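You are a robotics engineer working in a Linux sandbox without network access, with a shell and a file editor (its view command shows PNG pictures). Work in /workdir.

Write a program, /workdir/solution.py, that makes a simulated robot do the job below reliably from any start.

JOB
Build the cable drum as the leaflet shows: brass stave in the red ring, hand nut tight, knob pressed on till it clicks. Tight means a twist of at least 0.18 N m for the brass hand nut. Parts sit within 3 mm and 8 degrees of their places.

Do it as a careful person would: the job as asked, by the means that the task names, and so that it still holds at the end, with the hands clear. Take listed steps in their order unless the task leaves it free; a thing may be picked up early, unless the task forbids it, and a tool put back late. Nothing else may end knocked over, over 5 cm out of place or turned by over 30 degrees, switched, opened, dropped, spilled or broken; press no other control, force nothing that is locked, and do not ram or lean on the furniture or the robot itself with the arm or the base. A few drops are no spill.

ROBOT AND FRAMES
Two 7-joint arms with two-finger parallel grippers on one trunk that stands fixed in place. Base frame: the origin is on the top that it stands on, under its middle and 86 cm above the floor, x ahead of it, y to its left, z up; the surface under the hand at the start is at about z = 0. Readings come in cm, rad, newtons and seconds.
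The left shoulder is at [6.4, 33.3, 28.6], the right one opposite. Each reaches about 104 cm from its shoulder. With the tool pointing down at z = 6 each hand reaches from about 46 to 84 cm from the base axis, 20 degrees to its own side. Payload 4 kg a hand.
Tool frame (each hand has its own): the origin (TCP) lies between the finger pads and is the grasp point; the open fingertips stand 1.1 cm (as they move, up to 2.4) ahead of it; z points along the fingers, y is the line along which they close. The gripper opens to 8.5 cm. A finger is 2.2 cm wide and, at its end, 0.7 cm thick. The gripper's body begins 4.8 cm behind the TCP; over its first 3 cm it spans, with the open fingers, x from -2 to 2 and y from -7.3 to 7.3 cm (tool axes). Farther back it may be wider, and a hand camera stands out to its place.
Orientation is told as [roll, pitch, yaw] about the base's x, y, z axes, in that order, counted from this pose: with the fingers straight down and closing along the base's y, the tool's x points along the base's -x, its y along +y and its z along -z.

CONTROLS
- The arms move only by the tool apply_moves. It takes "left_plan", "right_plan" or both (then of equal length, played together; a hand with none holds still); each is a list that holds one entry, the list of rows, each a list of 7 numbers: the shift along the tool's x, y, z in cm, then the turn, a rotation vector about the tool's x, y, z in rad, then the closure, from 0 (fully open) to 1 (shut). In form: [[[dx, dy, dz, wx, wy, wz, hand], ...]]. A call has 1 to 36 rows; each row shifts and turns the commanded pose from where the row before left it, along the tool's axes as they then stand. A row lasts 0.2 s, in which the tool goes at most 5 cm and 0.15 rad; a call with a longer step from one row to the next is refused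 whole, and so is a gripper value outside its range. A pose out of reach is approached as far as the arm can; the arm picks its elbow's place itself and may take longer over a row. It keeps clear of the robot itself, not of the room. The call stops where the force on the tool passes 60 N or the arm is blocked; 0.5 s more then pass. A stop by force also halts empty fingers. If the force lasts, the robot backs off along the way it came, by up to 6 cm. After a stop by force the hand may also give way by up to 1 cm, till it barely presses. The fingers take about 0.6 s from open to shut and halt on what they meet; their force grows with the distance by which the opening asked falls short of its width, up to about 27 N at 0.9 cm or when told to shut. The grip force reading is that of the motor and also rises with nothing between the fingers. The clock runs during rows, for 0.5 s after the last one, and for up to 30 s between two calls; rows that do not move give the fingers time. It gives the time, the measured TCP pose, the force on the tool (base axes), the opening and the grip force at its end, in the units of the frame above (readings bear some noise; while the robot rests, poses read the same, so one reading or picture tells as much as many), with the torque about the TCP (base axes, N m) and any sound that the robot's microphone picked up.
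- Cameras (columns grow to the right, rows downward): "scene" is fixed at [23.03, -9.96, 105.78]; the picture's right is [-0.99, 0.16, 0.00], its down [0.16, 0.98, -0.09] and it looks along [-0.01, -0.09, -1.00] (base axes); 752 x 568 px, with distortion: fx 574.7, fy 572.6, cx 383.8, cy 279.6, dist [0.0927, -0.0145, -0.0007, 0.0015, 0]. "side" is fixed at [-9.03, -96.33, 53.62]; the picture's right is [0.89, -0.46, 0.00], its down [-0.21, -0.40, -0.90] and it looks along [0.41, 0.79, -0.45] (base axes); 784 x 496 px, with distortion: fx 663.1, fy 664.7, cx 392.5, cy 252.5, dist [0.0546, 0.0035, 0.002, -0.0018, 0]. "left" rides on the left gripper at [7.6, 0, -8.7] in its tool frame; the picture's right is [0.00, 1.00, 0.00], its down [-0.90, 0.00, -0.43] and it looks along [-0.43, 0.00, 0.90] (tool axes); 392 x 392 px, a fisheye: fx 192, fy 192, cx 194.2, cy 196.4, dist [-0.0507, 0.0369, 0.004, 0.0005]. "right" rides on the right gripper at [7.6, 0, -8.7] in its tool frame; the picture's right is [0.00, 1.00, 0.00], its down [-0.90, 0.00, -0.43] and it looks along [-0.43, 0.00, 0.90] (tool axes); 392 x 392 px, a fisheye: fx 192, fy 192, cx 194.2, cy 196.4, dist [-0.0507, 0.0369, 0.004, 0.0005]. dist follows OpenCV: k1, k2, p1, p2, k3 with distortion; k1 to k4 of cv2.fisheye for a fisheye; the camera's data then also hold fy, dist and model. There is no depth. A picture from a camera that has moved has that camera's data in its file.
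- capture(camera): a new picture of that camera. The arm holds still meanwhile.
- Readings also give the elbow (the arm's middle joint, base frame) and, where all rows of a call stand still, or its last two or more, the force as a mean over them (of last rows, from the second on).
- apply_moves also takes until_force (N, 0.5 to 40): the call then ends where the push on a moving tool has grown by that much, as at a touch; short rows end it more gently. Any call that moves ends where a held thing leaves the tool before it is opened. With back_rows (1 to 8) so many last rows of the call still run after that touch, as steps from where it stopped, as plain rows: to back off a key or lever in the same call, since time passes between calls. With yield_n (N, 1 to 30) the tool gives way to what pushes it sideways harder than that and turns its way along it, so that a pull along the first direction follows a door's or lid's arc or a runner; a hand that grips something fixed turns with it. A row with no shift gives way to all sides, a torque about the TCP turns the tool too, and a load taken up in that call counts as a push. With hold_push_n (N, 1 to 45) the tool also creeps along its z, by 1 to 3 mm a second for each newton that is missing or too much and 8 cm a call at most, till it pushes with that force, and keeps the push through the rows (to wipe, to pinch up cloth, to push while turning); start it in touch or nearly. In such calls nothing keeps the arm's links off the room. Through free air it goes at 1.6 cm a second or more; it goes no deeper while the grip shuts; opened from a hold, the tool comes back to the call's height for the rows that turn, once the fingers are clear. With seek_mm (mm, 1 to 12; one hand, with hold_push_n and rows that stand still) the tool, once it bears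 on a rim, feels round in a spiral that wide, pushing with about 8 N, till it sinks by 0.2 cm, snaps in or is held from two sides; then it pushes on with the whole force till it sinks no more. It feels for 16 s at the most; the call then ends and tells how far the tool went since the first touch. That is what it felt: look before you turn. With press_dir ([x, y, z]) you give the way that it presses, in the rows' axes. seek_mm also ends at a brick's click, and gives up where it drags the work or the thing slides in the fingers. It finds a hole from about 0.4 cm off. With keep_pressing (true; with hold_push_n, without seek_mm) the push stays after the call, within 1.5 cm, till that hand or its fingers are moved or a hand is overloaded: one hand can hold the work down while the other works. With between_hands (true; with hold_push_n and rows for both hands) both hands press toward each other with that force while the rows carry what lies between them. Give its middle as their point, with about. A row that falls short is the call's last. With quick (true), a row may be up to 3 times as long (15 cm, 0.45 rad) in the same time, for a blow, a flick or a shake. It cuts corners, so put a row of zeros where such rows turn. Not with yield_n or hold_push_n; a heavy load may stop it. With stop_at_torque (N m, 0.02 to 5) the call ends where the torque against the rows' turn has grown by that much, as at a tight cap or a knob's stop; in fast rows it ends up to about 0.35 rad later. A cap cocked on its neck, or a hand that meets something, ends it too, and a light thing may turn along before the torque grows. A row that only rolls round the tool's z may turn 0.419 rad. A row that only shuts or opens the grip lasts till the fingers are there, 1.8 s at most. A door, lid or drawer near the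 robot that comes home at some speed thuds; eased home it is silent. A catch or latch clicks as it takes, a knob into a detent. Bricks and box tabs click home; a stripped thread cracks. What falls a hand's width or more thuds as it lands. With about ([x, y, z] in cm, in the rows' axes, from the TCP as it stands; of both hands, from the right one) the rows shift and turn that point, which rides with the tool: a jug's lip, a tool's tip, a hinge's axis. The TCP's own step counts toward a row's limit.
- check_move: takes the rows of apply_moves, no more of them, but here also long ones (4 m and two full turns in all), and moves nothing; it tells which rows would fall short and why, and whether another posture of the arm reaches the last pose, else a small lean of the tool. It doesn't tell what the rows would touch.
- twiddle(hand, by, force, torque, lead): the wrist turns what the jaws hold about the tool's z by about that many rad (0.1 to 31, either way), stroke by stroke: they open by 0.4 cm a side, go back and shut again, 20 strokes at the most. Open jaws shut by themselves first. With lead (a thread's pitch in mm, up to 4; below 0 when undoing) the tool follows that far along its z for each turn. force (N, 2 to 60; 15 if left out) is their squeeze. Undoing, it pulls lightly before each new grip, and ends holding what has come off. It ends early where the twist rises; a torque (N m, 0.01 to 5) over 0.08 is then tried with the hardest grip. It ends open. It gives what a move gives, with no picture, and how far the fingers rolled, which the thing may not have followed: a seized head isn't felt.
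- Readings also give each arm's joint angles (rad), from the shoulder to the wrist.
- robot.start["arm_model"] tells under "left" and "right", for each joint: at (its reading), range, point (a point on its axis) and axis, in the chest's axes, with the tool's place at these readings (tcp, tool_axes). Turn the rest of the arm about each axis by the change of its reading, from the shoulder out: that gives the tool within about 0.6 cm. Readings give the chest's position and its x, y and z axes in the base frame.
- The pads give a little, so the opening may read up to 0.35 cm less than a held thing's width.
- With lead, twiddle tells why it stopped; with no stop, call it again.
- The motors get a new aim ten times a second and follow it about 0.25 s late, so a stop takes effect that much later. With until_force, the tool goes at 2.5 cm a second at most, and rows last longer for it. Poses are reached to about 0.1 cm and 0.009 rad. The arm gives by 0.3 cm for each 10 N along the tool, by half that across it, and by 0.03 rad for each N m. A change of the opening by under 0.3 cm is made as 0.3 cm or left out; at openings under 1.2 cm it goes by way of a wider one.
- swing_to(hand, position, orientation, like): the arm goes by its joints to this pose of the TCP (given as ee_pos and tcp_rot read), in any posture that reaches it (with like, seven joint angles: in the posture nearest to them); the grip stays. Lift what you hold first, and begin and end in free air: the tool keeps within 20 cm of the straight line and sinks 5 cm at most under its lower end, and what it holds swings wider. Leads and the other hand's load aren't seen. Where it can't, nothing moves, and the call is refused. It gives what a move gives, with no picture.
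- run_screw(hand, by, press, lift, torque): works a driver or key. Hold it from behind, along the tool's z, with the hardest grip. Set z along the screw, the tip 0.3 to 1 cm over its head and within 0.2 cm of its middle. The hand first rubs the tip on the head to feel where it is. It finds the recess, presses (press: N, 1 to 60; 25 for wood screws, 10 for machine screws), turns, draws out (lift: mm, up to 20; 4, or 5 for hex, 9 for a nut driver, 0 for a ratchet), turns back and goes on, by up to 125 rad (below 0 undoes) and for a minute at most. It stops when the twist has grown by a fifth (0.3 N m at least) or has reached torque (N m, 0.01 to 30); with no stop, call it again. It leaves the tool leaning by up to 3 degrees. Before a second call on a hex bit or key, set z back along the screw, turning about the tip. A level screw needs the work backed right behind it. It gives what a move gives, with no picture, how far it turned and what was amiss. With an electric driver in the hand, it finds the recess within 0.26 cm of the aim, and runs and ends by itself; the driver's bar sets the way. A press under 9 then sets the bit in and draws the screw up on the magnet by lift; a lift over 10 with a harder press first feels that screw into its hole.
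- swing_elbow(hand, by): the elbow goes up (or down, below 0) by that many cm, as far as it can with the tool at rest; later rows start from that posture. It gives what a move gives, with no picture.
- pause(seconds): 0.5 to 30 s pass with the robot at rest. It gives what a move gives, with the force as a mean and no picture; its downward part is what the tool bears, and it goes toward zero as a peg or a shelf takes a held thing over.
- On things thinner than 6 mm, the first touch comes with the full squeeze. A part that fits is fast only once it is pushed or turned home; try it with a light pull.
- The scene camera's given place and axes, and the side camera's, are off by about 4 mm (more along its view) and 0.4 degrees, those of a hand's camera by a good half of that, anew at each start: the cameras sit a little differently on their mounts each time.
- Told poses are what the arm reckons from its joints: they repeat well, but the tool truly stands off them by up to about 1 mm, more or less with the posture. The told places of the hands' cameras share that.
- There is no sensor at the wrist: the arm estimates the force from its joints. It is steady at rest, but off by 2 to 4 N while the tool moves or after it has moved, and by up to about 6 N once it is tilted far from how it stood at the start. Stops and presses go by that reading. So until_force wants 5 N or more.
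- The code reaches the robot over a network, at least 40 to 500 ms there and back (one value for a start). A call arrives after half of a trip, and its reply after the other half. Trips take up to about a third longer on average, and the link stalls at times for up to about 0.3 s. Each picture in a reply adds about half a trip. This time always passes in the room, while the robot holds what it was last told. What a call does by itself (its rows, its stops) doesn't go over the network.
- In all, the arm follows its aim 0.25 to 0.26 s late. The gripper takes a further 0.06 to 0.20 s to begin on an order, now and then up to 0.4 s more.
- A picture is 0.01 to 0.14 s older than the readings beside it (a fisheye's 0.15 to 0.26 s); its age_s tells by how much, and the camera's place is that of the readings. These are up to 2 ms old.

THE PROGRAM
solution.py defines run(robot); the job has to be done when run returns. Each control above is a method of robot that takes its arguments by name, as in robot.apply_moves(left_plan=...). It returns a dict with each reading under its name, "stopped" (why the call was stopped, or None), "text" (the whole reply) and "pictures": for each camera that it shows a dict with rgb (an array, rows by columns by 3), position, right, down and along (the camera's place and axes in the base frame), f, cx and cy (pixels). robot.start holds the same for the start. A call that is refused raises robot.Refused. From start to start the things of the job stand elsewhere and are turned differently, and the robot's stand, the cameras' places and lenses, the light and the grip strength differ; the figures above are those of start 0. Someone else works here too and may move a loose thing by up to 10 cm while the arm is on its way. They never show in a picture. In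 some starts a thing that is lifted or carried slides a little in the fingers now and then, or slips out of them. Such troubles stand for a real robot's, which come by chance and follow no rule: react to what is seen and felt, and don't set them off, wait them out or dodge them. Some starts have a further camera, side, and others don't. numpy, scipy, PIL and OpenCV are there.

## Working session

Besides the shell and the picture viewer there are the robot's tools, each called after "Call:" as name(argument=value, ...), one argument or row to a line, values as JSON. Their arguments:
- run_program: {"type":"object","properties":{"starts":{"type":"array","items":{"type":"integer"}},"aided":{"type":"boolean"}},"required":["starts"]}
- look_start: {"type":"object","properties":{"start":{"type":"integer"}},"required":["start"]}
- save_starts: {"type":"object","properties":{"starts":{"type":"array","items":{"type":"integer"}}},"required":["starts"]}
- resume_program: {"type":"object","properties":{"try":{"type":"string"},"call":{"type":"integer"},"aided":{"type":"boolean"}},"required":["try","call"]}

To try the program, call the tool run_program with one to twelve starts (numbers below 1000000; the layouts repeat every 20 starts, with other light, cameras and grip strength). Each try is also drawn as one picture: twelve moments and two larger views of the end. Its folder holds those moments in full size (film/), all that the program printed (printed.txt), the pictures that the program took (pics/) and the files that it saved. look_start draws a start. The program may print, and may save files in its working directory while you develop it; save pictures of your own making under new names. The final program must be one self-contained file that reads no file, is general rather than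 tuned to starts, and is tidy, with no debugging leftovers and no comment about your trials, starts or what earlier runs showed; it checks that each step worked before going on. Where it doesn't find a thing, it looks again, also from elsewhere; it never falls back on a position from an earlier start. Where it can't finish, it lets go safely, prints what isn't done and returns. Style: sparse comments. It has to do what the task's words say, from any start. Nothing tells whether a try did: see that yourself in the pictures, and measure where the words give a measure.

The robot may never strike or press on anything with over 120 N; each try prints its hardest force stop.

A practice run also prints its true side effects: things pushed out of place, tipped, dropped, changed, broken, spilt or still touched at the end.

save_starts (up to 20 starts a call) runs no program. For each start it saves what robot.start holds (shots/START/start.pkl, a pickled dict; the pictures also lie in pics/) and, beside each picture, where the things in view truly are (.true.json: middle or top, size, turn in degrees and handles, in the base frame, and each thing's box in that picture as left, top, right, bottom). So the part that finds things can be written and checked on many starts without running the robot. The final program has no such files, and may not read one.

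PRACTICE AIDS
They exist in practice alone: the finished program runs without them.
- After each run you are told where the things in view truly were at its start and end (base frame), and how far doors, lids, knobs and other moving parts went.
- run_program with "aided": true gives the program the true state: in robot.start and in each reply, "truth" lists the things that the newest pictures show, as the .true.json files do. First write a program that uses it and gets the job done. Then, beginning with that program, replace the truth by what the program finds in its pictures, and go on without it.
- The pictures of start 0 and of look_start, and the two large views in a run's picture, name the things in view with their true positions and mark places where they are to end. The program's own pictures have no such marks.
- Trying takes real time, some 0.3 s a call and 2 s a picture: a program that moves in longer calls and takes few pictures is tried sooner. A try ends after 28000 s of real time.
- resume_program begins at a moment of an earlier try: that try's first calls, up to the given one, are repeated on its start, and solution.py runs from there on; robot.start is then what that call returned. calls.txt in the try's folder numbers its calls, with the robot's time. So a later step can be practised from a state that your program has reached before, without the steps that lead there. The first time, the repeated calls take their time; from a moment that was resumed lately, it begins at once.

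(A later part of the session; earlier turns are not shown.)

```bash
cd /workdir; cat src/20_parts.py src/40_find.py
```

```text
# ---------------------------------------------------------------- the parts

WOOD, BLACK, STEEL, DULL_STEEL, BRASS, DULL_BRASS, AMBER, ORANGE, RED, BLUE, PAPER = range(11)
LOOKS = np.array([  # brightness, warmth and tint of each stuff, and their spread
    [(0.0, 0.21, 0.01), (0.55, 0.065, 0.06)], [(-1.0, 0.04, -0.05), (0.4, 0.09, 0.06)],
    [(-0.2, 0.01, -0.035), (0.65, 0.06, 0.05)], [(-0.4, 0.15, -0.01), (0.5, 0.13, 0.06)],
    [(-0.25, 0.23, 0.24), (0.7, 0.09, 0.07)], [(-0.7, 0.42, 0.28), (0.6, 0.18, 0.12)],
    [(-0.7, 0.76, 0.63), (0.5, 0.22, 0.25)], [(-0.35, 0.52, -0.3), (0.45, 0.14, 0.1)],
    [(-0.4, 0.28, -0.7), (0.45, 0.12, 0.25)], [(-0.5, -0.27, -0.07), (0.5, 0.12, 0.08)],
    [(0.4, 0.0, -0.01), (0.3, 0.045, 0.07)]], np.float32)
MIRRORING_BENCH = np.array([{STEEL: DULL_STEEL, BRASS: DULL_BRASS}.get(stuff, stuff) for stuff in range(len(LOOKS))])
HOLES = polar(4.2, around(6, -np.pi / 2))
CRANK_THROW = 6.0

BASE = Body('drum shaft', [
    Tube(6.5, 0, 1.2, BLACK), Tube(0.8, 1.2, 10.8, STEEL),
    Tube(hexagon(1.2), 10.8, 12.95, STEEL), Tube(0.39, 13.0, 14.7, STEEL)],
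    [(0.42, 1.2, at) for at in HOLES] + [(1.27, 1.2, HOLES[0])])
SLEEVE = Body('sleeve', [Tube(1.29, 0, 5.0, STEEL, 0.83)])
SILVER_STAVE, BRASS_STAVE = (
    Body(name, [Tube(0.7, 0.92, 5.88, stuff), Tube(0.32, 0.03, 0.92, stuff), Tube(0.32, 5.88, 6.77, stuff)])
    for name, stuff in (('silver stave', STEEL), ('brass stave', AMBER)))
FLANGE = Body('top flange', [Tube(6.0, 0.03, 0.67, BLACK, 0.83), Tube(1.7, 0.67, 2.18, BRASS, 0.82)],
              [(0.41, 0.67, at) for at in HOLES])
BEARING = Body('bearing', [Tube(1.73, 0, 1.0, STEEL, 1.46), Tube(1.46, 0, 1.0, RED, 1.07),
                           Tube(1.07, 0, 1.0, STEEL, 0.82)])
COLLAR = Body('collar', [Tube(1.28, 0.02, 1.38, BLUE, 0.83)])
TEETH = polar(np.tile([2.75, 2.75, 2.25, 2.13, 2.25], 12),
              (around(12)[:, None] + np.radians([-2, 2, 8, 15, 22])).ravel())
SPROCKET = Body('sprocket', [Tube(TEETH, 0, 0.45, STEEL, hexagon(1.28)), Tube(1.45, 0.45, 1.3, STEEL, hexagon(1.28))])
LEVER = np.vstack([polar(1.05, np.linspace(-1.52, 1.52, 9)) + (CRANK_THROW / 2, 0),
                   polar(1.38, np.linspace(1.52, 4.763, 11)) - (CRANK_THROW / 2, 0)])
CRANK = Body('crank arm', [Tube(LEVER, 0, 0.9, ORANGE, at=(CRANK_THROW / 2, 0)),
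                           Tube(0.38, 0.9, 2.9, STEEL, at=(CRANK_THROW, 0))], [(hexagon(1.28), 0.9, (0, 0))])
WASHER = Body('washer', [Tube(1.28, 0.02, 0.39, STEEL, 0.44)])
NUT = Body('hand nut', [Tube(1.57, 0.65, 1.6, BRASS, 0.42), Tube(0.9, 0, 0.65, BRASS, 0.42)])
KNOB = Body('knob', [Ball(1.5, (0, 0, 2.1), BLACK), Tube(0.84, 0, 0.9, BLACK, 0.4)])

# The trays' frames: under the washer's post and under the brass stave's hole.
SMALL_TRAY = Body('tray of small parts', [
    box(-14.5, 3.5, -10, 16, 0, 1), box(-9.4, -8.6, 11, 15, 1, 1.8), box(-3.4, -2.6, 11, 15, 1, 1.8),
    Tube(0.3, 1, 2.0, WOOD, at=(-11, 6)), Tube(0.8, 1, 1.8, WOOD), Tube(0.3, 1.8, 2.4, WOOD)])
STAVE_TRAY = Body('tray of staves', [
    box(-9, 9, -9.5, 16.5, 0, 1), box(-8, 8, -7.3, 1.3, 1, 2), Tube(0.75, 1, 2.2, WOOD, at=(0, 9.5))])
RACK = [(SILVER_STAVE if x or y else BRASS_STAVE, np.array((x, y, 1.1))) for y in (0, -6) for x in (0, -5.8, 5.8)]
FULL_RACK = reduce(lambda body, slot: body.joined(*slot), RACK, STAVE_TRAY)
FULL_POST = SMALL_TRAY.joined(WASHER, 1.8 * EZ)
TRAYS, STAVES = (SMALL_TRAY, STAVE_TRAY), (SILVER_STAVE, BRASS_STAVE)
TWO_ENDED = (*STAVES, SLEEVE, BEARING, COLLAR, WASHER)
LAYING_TILTS = {KNOB: (0, 104), **dict.fromkeys(STAVES, (90, 70, 50)), **dict.fromkeys((NUT, BEARING), (0, 30, 90)),
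                **dict.fromkeys((FLANGE, SPROCKET, CRANK, WASHER), (0, 30, 55, 70))}

# The leaflet's frame: the middle of its foot, x toward the wall. The sheet leans back along its own x.
SHEET, SHEET_LEAN = Body('leaflet', [box(0, 29.7, -21, 21, -0.2, 0, PAPER)]), frame(rot=turn(-1.09 * EY))
SHEET_MASK = Body('leaflet', [box(-0.8, 31, -23, 23, -1, 0.3)])
KEEP_OUT = [Body(name, [box(*span)]) for name, span in (
    ('wall', (18, 40, -90, 90, 0, 120)), ('drawers', (3.5, 20, -12, 43, 34, 80)),
    ('shelf', (-11, 20, -12, 90, 76, 90)), ('tins and cups', (1.5, 20, 21, 80, 5, 19)),
    ('their feet', (8, 20, 21, 80, 0, 5)))]


# ---------------------------------------------------------------- finding things

def seen_as(shots, points, stuff, others=()):
    """How much each point looks like the stuff, on average over the shots that show it, and how many do."""
    flat = points.reshape(-1, 3)
    total, count = np.zeros((2, len(flat)))
    for shot in shots:
        shown = shot.shows(flat, others)
        total += shown * likeness(shot.tones_at(flat), stuff)
        count += shown
    return (total / (count + 0.3)).reshape(points.shape[:-1]), count.reshape(points.shape[:-1])


class Patch:
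    """A grid of points over a stretch of the bench, with their tones in each shot."""

    def __init__(self, shots, origin, xs, ys, heights=(1, 2, 3, 5, 6, 8), pitch=0.3):
        self.shots, self.pitch, self.views = shots, pitch, []
        lines = np.arange(*xs, pitch), np.arange(*ys, pitch), heights
        self.grid = carry(origin, np.stack(np.meshgrid(*lines, indexing='ij'), -1))
        points = self.grid.reshape(-1, 3)
        for shot in shots:
            sharpness = shot.focal[0] / np.linalg.norm(points - shot.eye, axis=1)
            index = np.flatnonzero(sharpness > 3)
            uv = shot.project(points[index]).astype(np.float32)
            self.views.append((index, uv, (sharpness[index] / 6) ** 2, sample(shot.tones, uv)))

    def spots(self, stuff, radius, top=9.0, others=()):
        """The places up to top that look most like a blot of the stuff with this radius, and how much."""
        total, count = np.zeros((2, self.grid.size // 3))
        for shot, (index, uv, weights, tones) in zip(self.shots, self.views):
            free = sample(shot.without(others), uv) > 0
            total[index] += weights * free * likeness(tones, stuff)
            count[index] += weights * np.where(free, 1, 0.3)
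        like, size = (total / (count + 0.5)).reshape(self.grid.shape[:-1]), radius / self.pitch
        score = ndimage.gaussian_filter(like, (0.55 * size, 0.55 * size, 0))
        score -= 0.8 * ndimage.gaussian_filter(like, (1.3 * size, 1.3 * size, 0))
        score[self.grid[..., 2] > top] = -1
        width = 2 * int(0.7 * size) + 1
        peaks = score == ndimage.maximum_filter(score, (width, width, 5))
        order = np.argsort(-score[peaks])[:40]
        return self.grid[peaks][order], score[peaks][order]


def best_views(shots, point, radius, others, count=4):
    ring = point + with_z(polar(radius, around(8)), 0.5)
    worth = [shot.shows(ring, others).mean() ** 2 * shot.focal[0] / np.linalg.norm(shot.eye - point) for shot in shots]
    return [shots[i] for i in np.argsort(worth)[::-1][:count] if worth[i] > max(1.5, 0.4 * max(worth))]


def turned(body, pose, rot):
    """The pose after a turn about the body's own axes through the middle of its main solid."""
    hull = body.solids[0].hull()
    pivot = (hull.min(0) + hull.max(0)) / 2
    return pose @ frame(pivot, rot) @ frame(-pivot)


def lowest(body, pose):
    return carry(pose, body.hull)[:, 2].min()


TRIAL_TILTS = {FLANGE: (0, 6, 12, 20), KNOB: (0, 30, 60, 90, 105, 125, 145, 162, 180), SPROCKET: (0, 15, 30, 160, 180)}


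def attitudes(body):
    """Turns to try first, and further turns to try on the best of them."""
    if body is CRANK:
        return ([turn(EZ * yaw) for yaw in around(36)],
                [turn(EZ * yaw) @ turn(EY * pitch) @ turn(EX * roll)
                 for yaw in (0, np.pi) for pitch in (-0.2, 0, 0.2) for roll in around(16)])
    tilts = np.radians(TRIAL_TILTS.get(body, (0, 55, 75, 90) if body.height > 4 else (0, 20, 40, 65, 90)))
    first = [turn(EZ * yaw) @ turn(EY * lean) @ turn(-EZ * yaw) for lean in tilts
             for yaw in around(1 + int(np.sqrt(np.sin(lean)) * (9 + 4 * body.reach)))]
    if body is SPROCKET:
        first += [turn(EZ * yaw) for yaw in (0.13, 0.26, 0.39)]
    further = {FLANGE: around(96)[:16], SPROCKET: around(72)[:12]}.get(body, (0,))
    return first, [turn(EZ * yaw) for yaw in further] + [turn(EX * np.pi)] * (body is NUT)


def merit(found, shots, others):
    """From 0 to 1, how well edges and colours bear out a fit, and how well it rests on something and in nothing."""
    lines = max(slide(found.body, found.pose, shots, np.zeros((1, 3)), others)[1], 0)
    points, normals, _ = found.body.skin
    gaps = clearance(others, carry(found.pose, points - 0.15 * normals)[:, None], 0.0)
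    resting = np.mean(gaps > 0) ** 2 / (1 + (max(gaps.min() - 0.15, 0) / 0.7) ** 4)
    return np.sqrt(found.support * lines * colouring(found, shots, others)) * resting


LEVELS = np.array([0, 1, 1.2, 1.8, 2, 6.9, 13])
STEADY_TILTS = {KNOB: (0, 87, 104, 136, 180), NUT: (0, 90, 180), SPROCKET: (0, 180), CRANK: (0,), FLANGE: (0,)}


def steady_tilt(body, pose):
    """The nearest tilt at which the body can lie on a level face."""
    return min(np.radians(STEADY_TILTS.get(body, (0, 90, 180))), key=lambda angle: abs(angle - tilt(pose)))


def balanced(thing, others):
    """Whether the points on which a thing rests lie around its middle."""
    points = carry(thing.pose, np.vstack([thing.body.hull, thing.body.skin[0]]))
    gaps = clearance(others, points[:, None], 0.0)
    feet = points[gaps < max(gaps.min(), 0) + 0.45] - thing.middle
    return (feet[:, :2] @ polar(1.0, around(12)).T).max(0).min() > -0.4


def settle(body, pose, shots, others):
    """The fit and its merit, lying steadily on a level face unless the shots speak against that."""
    free = fit(body, pose, shots, FREE, (4, 3, 3, 2, 2, 1.5, 1.5), others)
    pose, steady = free.pose, steady_tilt(body, free.pose)
    fits = [(free, 0.6 if body.height > 4 and np.sin(tilt(pose)) < 0.6 else 0.9 if balanced(free, others) else 0.7)]
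    if abs(steady - tilt(pose)) < (0.8 if body is KNOB else 0.35):
        axis = np.r_[unit(pose[:2, 2]) * np.sin(steady), np.cos(steady)]
        pose = turned(body, pose, swing(EZ, axis @ pose[:3, :3]))
        gaps = LEVELS - lowest(body, pose)
        fits += [(fit(body, raised(pose, gap), shots, FLAT, others=others), 1.0) for gap in sorted(gaps, key=abs)[:2]]
    return max(((found, weight * merit(found, shots, others)) for found, weight in fits), key=merit_of)


def recognise(body, spot, shots, others, origins=()):
    """The fit near the spot in which the body best suits the shots, and its merit."""
    first, further = attitudes(body)
    near = [thing for thing in others if thing.distance(spot) < 9]

    def best_of(poses, shifts):
        plain, *guesses = (slide(body, pose, shots[:3], shifts, near) for pose in poses)
        return [settle(body, pose, shots, near) for pose, _ in [plain] + sorted(guesses, key=merit_of)[-3:]]

    poses = [frame(spot, rot) @ frame(-body.middle) for rot in first]
    level, heights = (LEVELS[LEVELS < spot[2]].max(), (0,)) if spot[2] > 7 else (1.8, (-1.8, -1.3, -0.8, 0))
    fits = best_of([raised(pose, level - lowest(body, pose)) for pose in poses],
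                   window(0.8 + 0.25 * body.reach, 0.25, heights))
    for origin in origins:
        if np.hypot(*(origin.middle - spot)[:2]) < 2:
            found = fit(body, slide(body, origin.pose, shots, window(0.45, 0.15), near)[0], shots, FLAT, others=near)
            fits.append((found, merit(found, shots, near)))
    if len(further) > 1:
        pose = max(fits, key=merit_of)[0].pose
        fits += best_of([turned(body, pose, rot) for rot in further], window(0.4, 0.2, (-0.5, 0, 0.5)))
    return max(fits, key=merit_of)


SURE, PLAUSIBLE, DOUBTFUL = 0.36, 0.22, 0.14
TELLTALES = {  # the stuff, radius and greatest height of the blot by which a part is noticed
    FLANGE: (BLACK, 5.5, 2), CRANK: (ORANGE, 2.5, 3), COLLAR: (BLUE, 1.3, 3), BEARING: (RED, 1.8, 3),
    NUT: (BRASS, 1.6, 3), KNOB: (BLACK, 1.5, 3), SPROCKET: (STEEL, 2.4, 3), WASHER: (STEEL, 1.3, 3),
    SLEEVE: (STEEL, 1.5, 6), BRASS_STAVE: (AMBER, 1.2, 3), SILVER_STAVE: (STEEL, 1.2, 3)}


def bare_around(found, shots, others):
    """The share of a fringe around the fit that shows wood. It is low for a piece of some larger thing."""
    wood = count = 20
    for shot in shots:
        outside = np.ones_like(shot.clear)
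        shot.blank(outside, carry(found.pose, found.body.hull))
        width = 1 + max(2, round(0.9 * shot.focal[0] / np.linalg.norm(found.middle - shot.eye)))
        fringe = (cv2.erode(outside, None) > cv2.erode(outside, None, iterations=width)) & (shot.without(others) > 0)
        wood, count = wood + np.sum(likeness(shot.tones[fringe], WOOD) > 0.15), count + fringe.sum()
    return wood / count


def find_part(body, patch, others, hints=(), origins=()):
    """The part and its merit, free of the others: on the patch, at one of the hints, or as one of the origins lay."""
    masked = [thing for thing in others if thing.body not in TRAYS]
    spots, scores = patch.spots(*TELLTALES[body], masked)
    leads = [(origin.middle, 1.0) for origin in origins] + [*zip(spots[:10], scores / max(scores[0], 0.02))]
    best = None, 0.0
    for spot, share in leads + [(hint, 1.0) for hint in hints]:
        shots = best_views(patch.shots, spot, TELLTALES[body][1], others)
        if shots and share > 0.25:
            found, worth = recognise(body, spot, shots, others, origins)
            worth *= share ** 0.3 * bare_around(found, shots, masked) ** 1.5
            best = max(best, (found, worth), key=merit_of)
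        if best[1] > SURE:
            break
    return best


def best_on_guide(body, poses, shots, drum):
    """The best fit of a part on the drum that starts from one of the poses, and its merit."""
    fits = [fit(body, pose, shots, ON_A_GUIDE, others=[drum]) for pose in poses]
    return max(((found, np.sqrt(found.support * colouring(found, shots, [drum]))) for found in fits), key=merit_of)


def hexagon_agrees(pose, shot):
    """Whether the corners of the sprocket's hole point as the pose says, and not a tooth further on."""
    angles = around(72)
    corners, face = (carry(pose, with_z(polar(radius, angles), SPROCKET.height)) for radius in (0.69, 1.05))
    return np.linalg.norm(shot.tones_at(corners) - shot.tones_at(face), axis=1) @ np.cos(6 * angles) < 0


def rolled_knob(pose, closing, shot, others):
    """The pose of a gripped knob, whose ball may have rolled between the fingers as they closed."""
    ball, axis = carry(pose, KNOB.solids[0].centre), unit(np.cross(closing, pose[:3, 2]))
    shifts = np.outer(np.linspace(-0.12, 0.12, 7), closing)
    angles = np.linspace(-0.3, 0.3, 13)
    poses = [frame(ball, turn(axis * angle)) @ frame(-ball) @ pose for angle in angles]
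    scores = np.array([slide(KNOB, pose, [shot], shifts, others)[1] for pose in poses])
    return poses[np.argmax(scores + 0.04 * np.isclose(angles, 0))]


def find_tray(body, spots, shots, others):
    """The tray whose frame stands under one of the spots, with what belongs on it."""
    for spot in spots:
        views = best_views(shots, spot, 8, others)
        guesses = [slide(body, frame(spot * (1, 1, 0)) @ spin(yaw), views[:3], window(0.75, 0.25), others)
                   for yaw in around(120)]
        found = fit(body, max(guesses, key=merit_of)[0], views, FLAT, (4, 3, 2, 1.5), others)
        if found.support > 0.36:
            return found
    return None


def find_base(shots):
    """The black disc that has a red ring on its circle of holes."""
    angles, best = around(72), (0.02, None)
    centres, scores = Patch(shots, np.eye(4), (0, 85), (-65, 65), [1.2], 0.8).spots(BLACK, 6.5)
    for centre, score in zip(centres[:8], scores):
        red = seen_as(shots, centre + with_z(polar(4.2, angles), 0)[:, None] + with_z(polar(0.8, around(8)), 0), RED)[0]
        red = ndimage.gaussian_filter1d(red.mean(1), 1.5, mode='wrap')
        if score * np.ptp(red) > best[0]:
            best = score * np.ptp(red), frame(centre * (1, 1, 0)) @ spin(angles[red.argmax()] + np.pi / 2)
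    if best[1] is None:
        return None
    pose = max((slide(BASE, best[1] @ spin(a), shots, window(2.2, 0.2)) for a in np.linspace(-0.4, 0.4, 11)),
               key=merit_of)[0]
    return fit(BASE, pose, shots, FLAT, (4, 3, 2, 2))


def find_leaflet(shots, near):
    """The frame of the leaflet that faces the point near."""
    def lattice(xs, ys):
        return with_z(np.array(list(itertools.product(xs, ys))), 0)

    paper = carry(SHEET_LEAN, lattice((0.8, 4, 9, 15), np.linspace(-19.5, 19.5, 9)))
    wood = np.vstack([lattice((-1, -3), np.linspace(-19.5, 19.5, 9)), lattice((1, 4), (-24, -22, 22, 24))])

    def best_of(poses):
        turned = np.swapaxes(poses[:, :3, :3], 1, 2)
        score = 0
        for points, sign in ((paper, 1), (wood, -1)):
            points = points @ turned + poses[:, None, :3, 3]
            score = score + sign * (seen_as(shots, points, PAPER)[0] - seen_as(shots, points, WOOD)[0]).mean(1)
        return poses[score.argmax()], score.max()

    def refined(pose):
        for step in (1.2, 0.4):
            pose, score = best_of(np.array([pose @ frame((x * step, y * step * 1.5, 0)) @ spin(a * step * 0.03)
                                            for x, y, a in itertools.product(range(-3, 4), repeat=3)]))
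        return pose, score

    shifts = np.array([frame((x, y, 0)) for x in np.arange(9, 40, 1.5) for y in np.arange(-40, 41, 4.0)])
    guesses = sorted((best_of(frame(near * (1, 1, 0)) @ spin(a) @ shifts) for a in around(45)), key=merit_of)
    pose, score = max((refined(guess) for guess, _ in guesses[-5:]), key=merit_of)
    return pose if score > 0.5 else None
```

```bash
cd /workdir; cat src/70_bench.py
```

```text
# ---------------------------------------------------------------- the bench

UNSEEN = Thing(Body('what may stand on the bench', [box(-60, 120, -110, 110, 0, 8.5)]), np.eye(4))
DRUM_SEEN, DRUM_GONE = 0.37, 0.34
SLANT = 0.5
FOLDED = (-2.5, -1.0, -0.6, 1.6, 0, 0.4, 0), (2.5, 0.5, 0.6, 2.25, 0, 1.6, 0)  # joint ranges of an arm at rest


class Bench:
    """The robot's two hands, what is known of the things around them, and the pictures that tell it."""

    def __init__(self, robot):
        self.link = Link(robot)
        self.hands = [Hand(self.link, side) for side in HANDS]
        self.hand = self.worker = self.hands[0]
        self.room, self.trays, self.loose, self.taken, self.seated, self.shots = [], [], [], [], [], []
        self.base = self.leaflet = None

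    def other(self, hand):
        return self.hands[hand is self.hands[0]]

    def obstacles(self, hand=None):
        hand = hand or self.hand
        return TRUNK + hand.column + self.other(hand).as_obstacle() + self.room + self.trays + self.loose + [self.base]

    def shot(self, camera, picture):
        blockers = [piece for hand in self.hands for piece in hand.as_blockers(hand.side == camera)]
        if camera not in HANDS:
            return Shot(picture, Mount(camera_pose(picture)), blockers=blockers)
        hand = self.hands[HANDS.index(camera)]
        return Shot(picture, hand.mount, hand.pose, blockers)

    def look(self, camera=None):
        if not all(hand.settled for hand in self.hands):
            self.link.call('pause', seconds=0.5)
            for hand in self.hands:
                hand.settled = True
        camera = camera or self.hand.side
        return self.shot(camera, self.link.robot.capture(camera=camera)['pictures'][camera])

    def go_to_first(self, hand, postures):
        """Goes to the first of the postures to which there is a way, and gives its index."""
        for index, posture in enumerate(postures[:5]):
            with suppress(Unreachable):
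                hand.travel(self.obstacles(hand) + [UNSEEN], posture)
                return index
        raise Unreachable(f'the {hand.side} arm finds no way to where it should be')

    def look_at(self, target, distance, unlike=(), slant=0.0, axis=EZ):
        """A picture of the target from above, with the camera turned otherwise than in the shots unlike.

        With slant, it is taken from aside by that angle, and across the axis if that leans.
        """
        views = [self.hand.viewpoints(target, distance * scale) for scale in (1, 1.25)]
        goals = np.concatenate([poses for poses, _ in views])
        costs = np.concatenate([2 * leans + 0.8 * i for i, (_, leans) in enumerate(views)])
        for shot in unlike:
            costs += 3 * np.maximum(goals[:, :3, 0] @ shot.carrier[:3, 0] + 0.2, 0)
        if slant:
            eyes = (goals @ self.hand.mount.pose)[:, :3, 3]
            ways = unit(eyes - target)
            costs += 7 * np.maximum(slant - np.arccos(ways[:, 2]), 0) + 5 * np.abs(ways[:, :2] @ axis[:2])
            costs += 4 * self.base.hides(eyes, target + EZ)
        options = self.hand.options(self.obstacles() + [UNSEEN], goals, costs, self.hand.balls, 2.0)
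        self.go_to_first(self.hand, [posture for _, _, posture in options])
        return self.look()

    def survey_spots(self):
        """Points on either side of the base, along the wall, where the parts are laid out."""
        x, y, _ = local(self.leaflet, self.base.pose[:3, 3])
        return carry(self.leaflet, np.array([(-12, y + 20, 1), (-24, y + 19, 1), (-25, y - 14, 1), (-25, y - 30, 1),
                                             (-12, y - 28, 1), (-12, y - 14, 1)]))

    def park(self, hand):
        """Takes a hand out of the way of the other."""
        worker = self.other(hand)
        postures = worker.arm.postures(np.array([frame(spot + EZ * z, turn(EZ * yaw) @ TOOL_DOWN) for z in (5, 20)
                                                 for spot in self.survey_spots() for yaw in (0, 2)])).reshape(-1, 7)
        postures = postures[~np.isnan(postures[:, 0])]
        swept = np.vstack([worker.arm.limbs(postures).reshape(-1, 3), worker.arm.tool(postures)[:, :3, 3]])
        arm, start = hand.arm, hand.posture
        folded = np.random.default_rng(0).uniform(*FOLDED, (1500, 7))
        folded[:, 6] = np.clip(start[6], -2.5, 2.5)
        tools, limbs = arm.tool(folded)[:, :3, 3], arm.limbs(folded)
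        gaps = cKDTree(swept).query(np.concatenate([limbs, tools[:, None]], 1))[0].min(1)
        room = arm.clearance(self.obstacles(hand) + [UNSEEN], folded, hand.balls, 5.0)
        fine = (room > 3.5) & (tools[:, 2] > 28) & (limbs[:, -1, 2] < 66)
        costs = (0.25 * np.maximum(35 - gaps, 0) + 0.1 * np.maximum(local(self.leaflet, tools)[:, 0] + 10, 0)
                 + np.abs(folded - start).max(1))
        self.go_to_first(hand, folded[fine][np.argsort(costs[fine])])

    def set_room(self, leaflet):
        self.leaflet = leaflet
        self.room = [Thing(SHEET, leaflet @ SHEET_LEAN, 0.6)] + [Thing(body, leaflet) for body in KEEP_OUT]

    def looks_at(self, target, count, slant=0.0, axis=EZ):
        shots = []
        for _ in range(count):
            shots.append(self.look_at(target, 23, shots, slant, axis))
        return shots

    def get_bearings(self):
        """Finds the drum and the leaflet in the fixed cameras, and chooses the hand that is nearer to them."""
        pictures, shots = self.link.readings['pictures'], []
        for _ in range(3):
            shots += [self.shot(camera, pictures[camera]) for camera in pictures]
            self.base = find_base(shots)
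            leaflet = self.base and find_leaflet(shots, self.base.middle)
            if leaflet is not None:
                break
            for hand in self.hands:
                hand.glide(shifted(hand.pose, 4 * EZ + 7 * EY * np.sign(hand.arm.shoulder[1])), until_force=8)
            pictures = {camera: self.link.robot.capture(camera=camera)['pictures'][camera] for camera in pictures}
        else:
            raise Trouble('the drum shaft and the leaflet are not in sight')
        self.set_room(leaflet)
        self.hand = self.worker = min(self.hands, key=lambda hand: np.linalg.norm(hand.arm.shoulder - self.base.middle))
        self.park(self.other(self.hand))

    def calibrate(self, shots):
        """Corrects the hand camera's mount, and the drum's place, from looks at the drum from several sides."""
        reaches = 4, 4, 3, 3, 2, 1.5, 1.5, 1.2
        self.base = fit(self.base.body, self.base.pose, shots, FLAT, reaches, mount=self.hand.mount)

    def survey(self):
        spots = self.survey_spots()
        shots = [self.look_at(spot, 22, self.shots[i:i + 1]) for i, spot in enumerate(spots[:2])]
        shots += self.looks_at(self.base.pose[:3, 3] + EZ, 3)
        self.shots = shots + [self.look_at(spot, 22, self.shots[i:i + 1]) for i, spot in enumerate(spots[2:], 5)]

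    def patch(self, shots, further=0):
        """The stretch of the bench on which the parts are laid out, or a wider one."""
        y = local(self.leaflet, self.base.pose[:3, 3])[1]
        return Patch(shots, self.leaflet, (-40 - 3 * further, 2 + further), (y - 43 - further, y + 33 + further))

    def fixtures(self):
        columns = self.hands[0].column + self.hands[1].column
        return TRUNK + columns + [Thing(SHEET_MASK, self.leaflet @ SHEET_LEAN), self.base]

    def known(self, but=None):
        return [thing for thing in self.fixtures() + self.trays + self.loose if thing is not but]

    def find_trays(self):
        """The two trays, with the staves and the washer on them."""
        for attempt in range(4):
            self.survey()
            self.base = find_base(self.shots) or self.base
            self.calibrate(self.shots)
            if attempt < 2 and any(self.drum_is_gone(shot) for shot in self.shots):
                continue
            patch, self.trays, self.loose = self.patch(self.shots), [], []
            for full, tray, stuff, slots in ((FULL_RACK, STAVE_TRAY, AMBER, RACK),
                                             (FULL_POST, SMALL_TRAY, STEEL, [(WASHER, 1.8 * EZ)])):
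                found = find_tray(full, patch.spots(stuff, 1.25, 3, self.known())[0][:8], self.shots, self.known())
                if found:
                    self.trays.append(Thing(tray, found.pose))
                    self.loose += [Thing(body, found.pose @ frame(offset)) for body, offset in slots]
            if len(self.trays) == 2:
                return patch
        raise Trouble('the trays are not in sight')

    def take_stock(self):
        self.get_bearings()
        patch, doubtful = self.find_trays(), []
        for body in (FLANGE, CRANK, COLLAR, BEARING, NUT, SPROCKET, KNOB, SLEEVE):
            found, worth = find_part(body, patch, self.known())
            if worth > PLAUSIBLE and not (body is KNOB and tilt(found.pose) > 0.3):
                self.loose.append(found)
            else:
                doubtful.append(found or Thing(body, self.base.pose))
        for part in doubtful:
            self.loose.append(self.search(part))

    def hiding_places(self):
        """Points on and beside the drum, where a part does not stand out."""
        points = [with_z(polar(3.5, around(6)), 8 if self.covered else 2), with_z(polar(8, around(12)), 1)]
        if any(step.body is CRANK for step in self.seated):
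            points.append([(2.5, 0, 14), (4.5, 0, 14)])
        return carry(self.base.pose, np.vstack(points))

    def search(self, lost):
        """Looks for a part: below where it was lost, then around there, then all over the bench."""
        body, near, shots, examined = lost.body, lost.middle * (1, 1, 0) + EZ, [], []
        rings = [near + with_z(polar(radius, around(count)), 0) for radius, count in ((11, 4), (28, 8))]
        hints, origins = [near], [part for part in self.taken[-1:] if part.body is body]
        for spots, enough in zip(([near] * 2, rings[0], self.survey_spots(), rings[1], self.survey_spots()),
                                 (PLAUSIBLE, PLAUSIBLE, PLAUSIBLE, 0.19, 0.16)):
            for spot in spots:
                if -56 < local(self.leaflet, spot)[0] < 2:
                    with suppress(Unreachable):
                        beside = [shot for shot in shots if np.hypot(*(shot.eye - spot)[:2]) < 14]
                        shots.append(self.look_at(spot, 23, beside, SLANT * (len(shots) < 2)))
            found, worth = find_part(body, self.patch(shots, 6), self.known(), hints, origins)
            if (worth > 0.1 and (worth < SURE or np.sin(tilt(found.pose)) > 0.3)
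                    and all(np.linalg.norm(found.middle - spot) > 3 for spot in examined)):
                examined.append(found.middle)
                with suppress(Unreachable):
                    shots += self.looks_at(found.middle, 2, SLANT, found.pose[:3, 2])
                found, worth = find_part(body, self.patch(shots, 6), self.known(), [found.middle], origins)
            if worth > enough:
                return found
            hints = [near, *examined, *self.hiding_places()]
        raise Impasse(f'the {body.name} is not in sight')

    def recount(self, place):
        """Looks whether the loose parts around a place still lie as they did, and finds those that do not."""
        for part in [part for part in self.loose if part.distance(place) < 14]:
            try:
                self.sight_part(part, [self.look_at(part.middle, 20)])
            except Trouble:
                self.loose.remove(part)
                with suppress(Trouble):
                    part = self.search(part)
                self.loose.append(part)

    def free_spots(self, body):
        """Places on the bare bench near the drum with room for the body and the hand, the best first."""
        spots = self.base.pose[:3, 3] + with_z(np.vstack([polar(r, around(30)) for r in (12, 15, 18, 22, 26)]), 0)
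        things = self.known() + self.room
        gaps = clearance(things, spots[:, None] + np.outer((0.5, 11, 22), EZ), np.array([body.reach, 5, 8]), 4, -99)
        bare = seen_as(self.shots, spots[:, None] + with_z(polar(body.reach + 1, around(8)), 0), WOOD)[0].mean(1)
        reach = np.abs(np.linalg.norm((spots - self.worker.arm.shoulder)[:, :2], axis=1) - 45)
        worth = np.where(gaps > 1, gaps + 5 * np.minimum(bare, 0.6) - 0.3 * np.maximum(reach - 12, 0), -99)
        chosen = []
        for i in np.argsort(-worth):
            if worth[i] > 2 and all(np.linalg.norm(spots[i] - spot) > 5 for spot in chosen):
                chosen.append(spots[i])
        return chosen[:5]

    def sight_part(self, part, shots):
        """The loose part, corrected by close shots. Raises Trouble if they do not show it there."""
        others = self.known(but=part)
        steady = abs(steady_tilt(part.body, part.pose) - tilt(part.pose)) < 0.003
        fits = [fit(part.body, pose, shots[-1:] if steady else shots, FLAT if steady else LEANING, others=others)
                for pose in (part.pose, slide(part.body, part.pose, shots[-1:], window(0.75, 0.15), others)[0])]
        found, worth = max(((found, merit(found, shots[-1:], others)) for found in fits), key=merit_of)
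        if worth < DOUBTFUL:
            raise Trouble(f'the {part.body.name} is not where it was')
        return found

    @property
    def covered(self):
        """Whether the flange is over the staves, where it hides how the drum is turned."""
        return bool(self.trays) and not any(part.body is FLANGE for part in self.loose)

    def drum_in_view(self, shot, others=()):
        return shot.shows(carry(self.base.pose, with_z(polar(6, around(16)), 1.2)), others).mean() > 0.6

    def sight_drum(self, shot, others=()):
        """Corrects the drum's place from a close shot. False if the shot does not show it there."""
        body, others = self.base.body, list(others) + self.loose
        slack = FLAT if self.drum_in_view(shot, others) and not self.covered else UNTURNED
        found = fit(body, self.base.pose, [shot], slack, others=others)
        rivals = [self.base.pose @ spin(angle) for angle in (-0.17, 0.17) if slack is FLAT]
        if found.support < 0.45:
            rivals.append(slide(body, self.base.pose, [shot], window(1.6, 0.2), others)[0])
        for pose in rivals:
            moved = fit(body, pose, [shot], slack, (4, 3, 2, 1.5), others)
            found = moved if moved.support > found.support + 0.07 else found
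        if found.support > DRUM_SEEN:
            self.base = found
        return found.support > DRUM_SEEN

    def drum_is_gone(self, shot):
        """Whether a shot that has the drum's place well in view shows no drum there."""
        return (self.drum_in_view(shot) and np.linalg.norm(self.base.middle - shot.eye) < 38
                and fit(self.base.body, self.base.pose, [shot], UNTURNED, others=self.loose).support < DRUM_GONE)

    def find_drum(self):
        """Looks for the drum around the place where it stood. Gives how far it has been moved."""
        hand, body, before, shots = self.hand, self.base.body, self.base.pose, []
        hand.ease(raised(hand.pose, max(19 - placed(hand.pose, hand.balls)[:, 2].min(), 0)), pace=2.0)
        for _ in range(4):
            shots.append(self.look_at(before[:3, 3] + 12 * EZ, 23, shots))
            if hand.load:
                shots[-1].clear = shots[-1].without([hand.held])
            if len(shots) == 1:
                continue
            patch = Patch(shots, before, (-20, 20), (-20, 20), [6.9 if self.covered else 1.2], 0.6)
            for centre in patch.spots(BLACK, 6.3, others=self.loose)[0][:3]:
                guesses = [slide(body, frame(centre * (1, 1, 0), before[:3, :3]) @ spin(a), shots, window(2.4, 0.2))
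                           for a in np.linspace(-0.45, 0.45, 11)]
                found = fit(body, max(guesses, key=merit_of)[0], shots, FLAT, (4, 3, 2, 1.5), self.loose)
                if found.support > DRUM_SEEN:
                    unturned = fit(body, frame(found.pose[:3, 3], before[:3, :3]), shots, UNTURNED, others=self.loose)
                    self.base = unturned if apart(found.pose, before)[1] < 0.05 and self.covered else found
                    return apart(self.base.pose, before)[0]
        raise Impasse('the drum is not in sight')

    def sight_load(self, shot):
        """Corrects how the hand holds its load, which may have slid between the fingers. Gives how well it shows."""
        hand, held, closing = self.hand, self.hand.held, self.hand.pose[:3, 1]
        if held.body is KNOB:
            held = Thing(KNOB, rolled_knob(held.pose, closing, shot, [self.base]))
        axis = held.pose[:3, 2]
        across = unit(np.cross(closing, axis))
        slack, axes = HELD_BY_FLATS if held.body is SPROCKET else HELD, np.column_stack([across, closing, axis])
        shifts = np.outer(np.arange(-0.6, 0.65, 0.1), across)
        starts = held.pose, slide(held.body, held.pose, [shot], shifts, [self.base])[0]
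        found, slid = (fit(held.body, pose, [shot], slack, others=[self.base], axes=axes) for pose in starts)
        found = slid if slid.support > found.support + 0.07 else found
        if found.support > 0.35:
            hand.load = Thing(held.body, inverse(hand.pose) @ found.pose)
        return found.support
```

```bash
cd /workdir; cat src/80_grip.py; cat w/b11.py
```

```text
# ---------------------------------------------------------------- the steps and their grips

TURNS = 24
SPINS = np.array([spin(angle) for angle in around(TURNS)])
LEANS, OVERTURNED = np.radians(np.arange(-105, 106, 15)), np.radians(np.arange(120, 241, 15))
CRUISE = 10.5
GRAZE = 0.17  # how much nearer than to other things the fingertips may come to what a part lies on

Grip = namedtuple('Grip', 'cost width opening poses')  # the tool's poses on a part, at each turn about it
Plan = namedtuple('Plan', 'cost pose grip turn way posture')  # the part's pose, the way up, the posture at its top


def with_openings(cost, width, poses):
    return [Grip(cost, width, width + 1.8, poses), Grip(cost + 0.7, width, width + 0.8, poses)]


def band_grips(body, width, band, best_lean, place=0.0, spins=SPINS, extra=0.0, roll=0.0, leans=LEANS):
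    """Grips across a band of the body, about an upright axis at x = place."""
    low, high = band
    tip, line, grips = tip_depth(width), np.linspace(low, high, 21)[:, None] * EZ, []
    heights = np.linspace(low, high, 7)[3:6] if high - low > 2 else [(low + high) / 2]
    itself, balls = [Thing(body, np.eye(4))], hand_balls(width + 0.6)
    depths = 0.05, 0.2, 0.35, 0.55, 0.8, 1.2
    for lean, height, across, depth in itertools.product(leans, heights, (0, -0.5, 0.5), depths):
        tool = frame(EZ * height, TOOL_DOWN @ turn(EY * lean)) @ spin(roll) @ frame((across, 0, depth - tip))
        x, _, z = local(tool, line).T
        inside = np.minimum(1.1 - np.abs(x), tip - z)
        held = np.mean(inside > 0) * (high - low) / min(high - low, 2.0)
        poses = frame(EX * place) @ spins @ tool
        if (held > 0.4 and inside.max() > min(0.3, (high - low) / 2)
                and hand_clearance(itself, poses, balls, floor=-99).min() > 0.12):
            weak = 2.5 * (1 - min(held, 1)) + 1.5 * max(0.8 - inside.max(), 0) + 0.3 * abs(across)
            grips += with_openings(extra + weak + 0.1 * (high - height) + 1.5 * abs(lean - best_lean), width, poses)
    return grips


def end_grips(body):
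    """Grips from one end face to the other."""
    tool = frame(body.middle, np.column_stack([EY, EZ, EX]))
    return [grip for depth in (0.1, 0.6) for across in (0, -0.7, 0.7) for grip in with_openings(
        2 - depth + abs(across), body.height, SPINS @ tool @ frame((across, 0, depth - tip_depth(body.height))))]


class Step:
    """A part, its seat in the drum, and the band of it that is pinched. Heights count from the seat.

    mouth: where the part meets its guide. catch: below this it is on its last guide. early: where it may be let go.
    folds, play: in how many ways it fits about its axis, and how loosely. lean: the fingers' best slant to that axis.
    """

    def __init__(self, body, seat, width, band, lean, catch, mouth=None, early=0.0, folds=TURNS, play=0.0):
        self.body, self.seat, self.width, self.band, self.lean = body, frame(seat), width, band, lean
        self.catch, self.early, self.folds, self.play = catch, early, folds, play
        self.mouth = mouth or BASE.height - seat[2]
        self.hover = max(self.mouth + 3, CRUISE - seat[2])

    @cached_property
    def grips(self):
        if self.body is CRANK:
            return sorted((grip for x in (0, 1.5, 3) for grip in band_grips(
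                CRANK, self.width - 0.11 * x, self.band, self.lean, x, SPINS[::12], 0.05 * x * x)), key=cost_of)
        spins = SPINS[2::4] if self.body is SPROCKET else SPINS  # the sprocket's hub has six flats
        return sorted(band_grips(self.body, self.width, self.band, self.lean, 0.0, spins), key=cost_of)

    @cached_property
    def any_grips(self):
        """Also those that only serve to move the part elsewhere."""
        body, width, band = self.body, self.width, self.band
        grips = self.grips + (end_grips(body) if body in (*TWO_ENDED, KNOB) else [])
        if body in (KNOB, NUT):
            grips += band_grips(body, width, band, np.pi, leans=OVERTURNED)
        if body is KNOB:
            grips += [grip for roll in (-0.5, 0.5) for grip in band_grips(body, width, band, 1.3, roll=roll)]
        if body is SPROCKET:
            grips += band_grips(body, 5.5, (0, 0.45), np.pi, spins=SPINS[::2], leans=OVERTURNED)
        if body is CRANK:
            grips += band_grips(body, 0.76, (1.0, 2.9), 0.0, CRANK_THROW)
            grips += band_grips(body, width - 0.33, band, np.pi, CRANK_THROW / 2, SPINS[::12], leans=OVERTURNED)
        if body in STAVES:
            grips += band_grips(body, 0.64, (5.95, 6.8), 1.2, extra=1.0)
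        snug = [grip._replace(opening=grip.width + 0.35) for grip in grips if grip.opening < grip.width + 1]
        return sorted(grips, key=cost_of) + sorted(snug, key=cost_of)


STEPS = (
    [Step(SLEEVE, (0, 0, 1.2), 2.6, (0, 5), 0.6, catch=9.0)]
    + [Step(SILVER_STAVE if i else BRASS_STAVE, (*HOLES[i], 0.3), 1.4, (0.9, 5.9), 0.0, catch=0.5, mouth=0.9)
       for i in (1, 2, 3, 4, 5, 0)]
    + [Step(FLANGE, (0, 0, 6.2), 3.4, (0.7, 2.2), 0.5, catch=0.55, folds=6, play=0.025),
       Step(BEARING, (0, 0, 8.4), 3.5, (0, 1), 0.25, catch=1.9),
       Step(COLLAR, (0, 0, 9.4), 2.6, (0, 1.4), 0.25, catch=0.95),
       Step(SPROCKET, (0, 0, 10.8), 2.6, (0.45, 1.3), 0.25, catch=1.6, folds=6, play=0.06),
       Step(CRANK, (0, 0, 12.1), 2.7, (0, 0.9), 0.25, catch=0.45, folds=1, play=0.05),
       Step(WASHER, (0, 0, 13.0), 2.6, (0, 0.4), 0.25, catch=1.2, early=0.35),
       Step(NUT, (0, 0, 13.4), 3.2, (0.65, 1.6), 0.0, catch=1.1, early=0.75),
       Step(KNOB, (CRANK_THROW, 0, 13.0), 3.0, (1.8, 2.4), 0.0, catch=1.0, mouth=2.0, early=0.15)])


def step_for(body):
    return next(step for step in STEPS if step.body is body)


def alike(part):
    """The poses that a part may be taken to have."""
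    return [part.pose] + [turned(part.body, part.pose, turn(np.pi * EX))] * (part.body in TWO_ENDED)


def ways_up(tools, rise, slant=0.0):
    """For each tool pose, shifts that lead it up by rise with the fingers on either side of a part.

    With slant, the way bends toward the tool's own axis once the part is off the ground.
    """
    closing = tools[:, :3, 1]
    ups = unit(EZ - closing * closing[:, 2:])
    backs = unit((1 - slant) * ups - slant * tools[:, :3, 2])
    lengths = (np.maximum(rise, CRUISE + 2.4 - tools[:, 2, 3]) - 1.3) / np.maximum(backs[:, 2], 0.7)
    further = lengths[:, None, None] * np.array([0, 0, 0.2, 0.45, 0.7, 1])[:, None] * backs[:, None]
    return further + 1.3 * (np.arange(6) > 0)[:, None] * ups[:, None]


def reachings(hand, things, goals, ways, gaps, costs=0.0, start=None):
    """(cost, goal's index, posture at the way's top) for the goals that the hand can go down to along their ways."""
    balls, index = sweep_balls(*gaps), np.arange(len(goals))
    trays = [thing for thing in things if thing.body in TRAYS]
    beside = [thing for thing in things if thing.body not in TRAYS]
    solid = beside + [Thing(tray.body, raised(tray.pose, -GRAZE)) for tray in trays]
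    for stage in range(5):
        index = index[hand_clearance(solid, shifted(goals[index], ways[index, stage]), balls, 0.2, -GRAZE) > 0.1]
        if not len(index):
            return []
    crowding = 1 - hand_clearance(beside, goals[index], balls, 1.0, -99)
    grazing = 0.1 - hand_clearance(trays, goals[index], balls, 0.1)
    costs = np.broadcast_to(costs, len(goals))[index] + 1.5 * crowding + 5 * grazing
    options = hand.options(things, shifted(goals[index], ways[index, 5]), costs, balls, 0.5, start)
    if not options:
        return []
    costs, chosen, tops = map(np.array, zip(*options))
    index, q, fine = index[chosen], tops, True
    for stage in (4, 3, 2, 0):
        before, (q, miss) = q, hand.arm.solve(shifted(goals[index], ways[index, stage]), q, 4)
        fine &= (miss < 0.05) & (hand.arm.room_to_turn(q) > 0.08) & (np.abs(q - before).max(1) < 0.5)
    fine &= clearance(things, hand.arm.limbs(q), LIMB_RADII) > 1.0
    costs += hand.arm.strain(q)
    return [(costs[i], index[i], tops[i]) for i in np.argsort(costs) if fine[i]]


def picks(hand, things, drum, part, grip, slant, failed):
    """Plans to take the part with this grip, the best first. Tool poses like the failed ones cost more."""
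    threaded = drum.distance(part.middle) < 0.5 and part.middle[2] > 3
    rise = (BASE.height + 2 if threaded else CRUISE) - lowest(part.body, part.pose)
    plans = []
    for pose in alike(part):
        tools = pose @ grip.poses
        ways = ways_up(tools, rise, slant)
        costs = grip.cost + slant + sum(3.0 * ((tools * tool)[:, :3, :3].sum((1, 2)) > 2.85) for tool in failed)
        plans += [Plan(cost, pose, grip, i, ways[i], top) for cost, i, top in
                  reachings(hand, things, tools, ways, (grip.opening, grip.width), costs)]
    return sorted(plans, key=cost_of)


def seatings(hand, things, drum, step, tools, width, start=None):
    """Reachings for tool poses that have the part on its seat or, failing that, well on its guide."""
    mouth = carry(drum.pose @ step.seat, EZ * (step.mouth + 0.5))
    blind = drum.hides((tools @ hand.mount.pose)[:, :3, 3], mouth)
    for rise in np.unique(np.minimum(step.early + np.array([0, 0.4, 0.8]), step.catch)):
        goals = shifted(tools, EZ * rise)
        options = reachings(hand, things, goals, ways_up(goals, step.hover - rise), (width + 0.8, width),
                            2 * blind + 3 * (rise - step.early), start)
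        if options:
            break
    return options


def plan_to_seat(hand, things, drum, step, part, failed):
    """The best plan to take the part in a way in which it can also be seated, or None."""
    plans, seat = [], drum.pose @ step.seat
    for slant, grip in itertools.product((0.0, 1.0), step.grips):
        if plans and grip.cost + 4 * slant + 2 > min(plans, key=cost_of).cost:
            continue
        found = picks(hand, things, drum, part, grip, slant, failed)[:16]
        ends = found and seatings(hand, things, drum, step, seat @ grip.poses, grip.width, found[0].posture)
        for plan in found:
            onward = [cost + 0.15 * np.abs(top - plan.posture).max() for cost, i, top in ends
                      if (i - plan.turn) % max(len(grip.poses) // step.folds, 1) == 0]
            if onward:
                plans.append(plan._replace(cost=plan.cost + min(onward)))
    return min(plans, key=cost_of, default=None)


def layings(hand, things, spots, tool, load, width):
    """(tool pose, way, posture at its top) to lay the load on one of the spots, as upright as it can be left."""
    held = tool @ load.pose
    axis = held[:3, 2] * (-1 if load.body in TWO_ENDED and held[2, 2] < 0 else 1)
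    toward = unit(axis[:2]) if abs(axis[2]) < 0.9 else unit(np.cross(tool[:3, 1], EZ)[:2])
    for lean in np.radians(LAYING_TILTS.get(load.body, (0, 90))):
        sides = (1, -1) if abs(axis[2]) > 0.9 and abs(tilt(held) - lean) > 0.5 else (1,)
        axes = [np.r_[side * toward * np.sin(max(lean, 0.01)), np.cos(lean)] for side in sides]
        poses = [frame(rot=swing(axis, goal) @ held[:3, :3]) @ frame(-load.body.middle) for goal in axes]
        poses = [raised(pose, 0.1 - lowest(load.body, pose)) @ inverse(load.pose) for pose in poses]
        tools = np.concatenate([frame(spot) @ SPINS[::2] @ pose for spot in spots for pose in poses])
        ways = ways_up(tools, CRUISE)
        costs = np.linspace(0, 1.5, len(tools))
        for _, i, top in reachings(hand, things, tools, ways, (width + 0.8, width), costs)[:8]:
            yield tools[i], ways[i], top


def plan_to_move(hand, things, drum, part, spots, failed):
    """A plan to take the part in any way in which it can be laid on one of the spots, or None."""
    for slant, grip in itertools.product((0.0, 1.0), step_for(part.body).any_grips):
        for plan in picks(hand, things, drum, part, grip, slant, failed)[:2]:
            tool = grip.poses[plan.turn]
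            if next(layings(hand, things, spots, plan.pose @ tool, Thing(part.body, inverse(tool)), grip.width), None):
                return plan
    return None


"""b11.py make RUN : saves search cases of a logged run;  b11.py [filter] : find_part on them with the current sources"""
from sn import *
from multiprocessing import Pool
import os
def make(d):
    st,log=pickle.load(open(d+'/rec.pkl','rb')); M=pickle.load(open(d+'/marks.pkl','rb')); j=Job(R(st)); L=open(d+'/dev.txt').read().split('\n')
    sh=[j.shot(c,p) for c,p in st['pictures'].items()]; j.base=find_base(sh); j.set_room(find_leaflet(sh,j.base.middle))
    caps=[]; r=st
    for i,(n,kw,o) in enumerate(log):
        if isinstance(o,str): continue
        if n=='capture': caps.append((i,kw['camera'],o['pictures'][kw['camera']],{k:v for k,v in r.items() if k!='pictures'},o.get('truth')))
        elif 'time' in o: r=o
    def shot(c): j.link.readings=c[3]; return j.shot(c[1],c[2])
    j.hand=j.worker=j.hands[HANDS.index(caps[0][1])]; j.survey=lambda:None; j.shots=[shot(c) for c in caps[:9]]; j.find_trays(); trays=[t.pose for t in j.trays]
    stock=[m[3][0] for m in M if m[0]=='stock']; out=[]
    for m in M:
        if m[0]!='found': continue
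        c=m[1]; name,pose=m[3][0]; F=[l for l in L if l.startswith(f'[{c+1}]  find {name}')]; n=int(F[-1].split()[-1]); S=[x for x in caps if x[0]<=c][-n:]
        truth={}
        for x in caps:
            if x[0]<=c and x[0]>=S[0][0]:
                for t in x[4] or []: truth[t['name'],tuple(np.round(t['centre']))]=t
        T=list(truth.values()); drum=[x for x in M if x[1]<=c and x[0]=='drum']; base=drum[-1][3][0][1] if drum else j.base.pose
        k=sum(1 for l in L if ' seated ' in l and ' True ' in l and int(l[1:l.index(']')])<=c+1)
        done=[s.body.name for s in STEPS[:k+1]]; loose=[(nm,p) for nm,p in stock if (nm not in done or 'silver' in nm) and any(np.linalg.norm(carry(p,BODIES[nm].middle)-t['centre'])<.6 for t in T if t['name'] in TRUE and TRUE[t['name']].name==nm) and np.linalg.norm(p[:3,3]-pose[:3,3])>1.5]
        tk=[x for x in M if x[1]<=c and x[0]=='part' and x[3][0][0]==name]; fl=[l for l in L if l.startswith(f'[{c+1}] FOUND')][-1]; near=np.array(fl.split('from [')[1].split(']')[0].split(),float)
        cand=[t for t in T if t['name'] in TRUE and TRUE[t['name']].name==name]; mid=carry(pose,BODIES[name].middle); t=min(cand,key=lambda t:np.linalg.norm(mid-t['centre']))
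        out.append(dict(id=f'{d[5:8]}_{d[14:]}:{c+1}',start={k:v for k,v in st.items() if k!='pictures'},name=name,old=pose,oldw=float(F[-1].split(name)[1].split()[0]),shots=[x[:4] for x in S],mount=m[2],leaflet=j.leaflet,base=base,k=k,trays=trays,loose=loose,origin=tk[-1][3][0][1] if tk else None,near=near*(1,1,0)+EZ,true=t))
    os.makedirs('cases',exist_ok=True)
    for o in out: pickle.dump(o,open(f"cases/{o['id']}.pkl",'wb'))
def world(f):
    o=pickle.load(open(f,'rb')); j=Job(R(o['start'])); j.set_room(o['leaflet']); j.base=Thing(BASE,o['base']); j.seated=STEPS[:o['k']]; j.base=j.drum_with(j.seated)
    j.trays=[Thing(b,p) for b,p in zip((STAVE_TRAY,SMALL_TRAY),o['trays'])]; j.loose=[Thing(BODIES[n],p) for n,p in o['loose']]; S=[]
    j.hand=j.worker=j.hands[HANDS.index(o['shots'][0][1])]; j.hand.mount.pose=o['mount']
    for c in o['shots']: j.link.readings=c[3]; S.append(j.shot(c[1],c[2]))
    j.shots=S; return o,j,S
def ev(f):
    o,j,S=world(f); body=BODIES[o['name']]; t0=time.time()
    g,w=find_part(body,j.patch(S,6),j.known(),[o['near']]+([*j.hiding_places()] if len(S)>4 else []),[Thing(body,o['origin'])] if o['origin'] is not None else [])
    def err(p):
        a,b=np.degrees(tilt(p)),o['true']['tilt']
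        if body in TWO_ENDED: a,b=min(a,180-a),min(b,180-b)
        return np.linalg.norm(carry(p,body.middle)-o['true']['centre']),a-b
    (e0,a0),(e1,a1)=err(o['old']),err(g.pose)
    if max(e0,e1)>.3 or max(abs(a0),abs(a1))>5 or w<o['oldw']-.05: print(o['id'],o['name'],'n',len(S),'true tilt',o['true']['tilt'],'old %.2f e%.2f t%.0f'%(o['oldw'],e0,a0),'new %.2f e%.2f t%.0f'%(w,e1,a1),'%.0fs'%(time.time()-t0),flush=True)
    return e0>.3 or abs(a0)>6,e1>.3 or abs(a1)>6
if __name__=='__main__':
    with Pool(2) as p:
        if sys.argv[1:2]==['make']: p.map(make,sorted(glob.glob(f'runs/{sys.argv[2]}_start*')),1)
        else: r=np.array(p.map(ev,[f for f in sorted(glob.glob('cases/*.pkl')) if len(sys.argv)<2 or any(a in f for a in sys.argv[1:])],1)); print(len(r),'bad old/new',r.sum(0))
```

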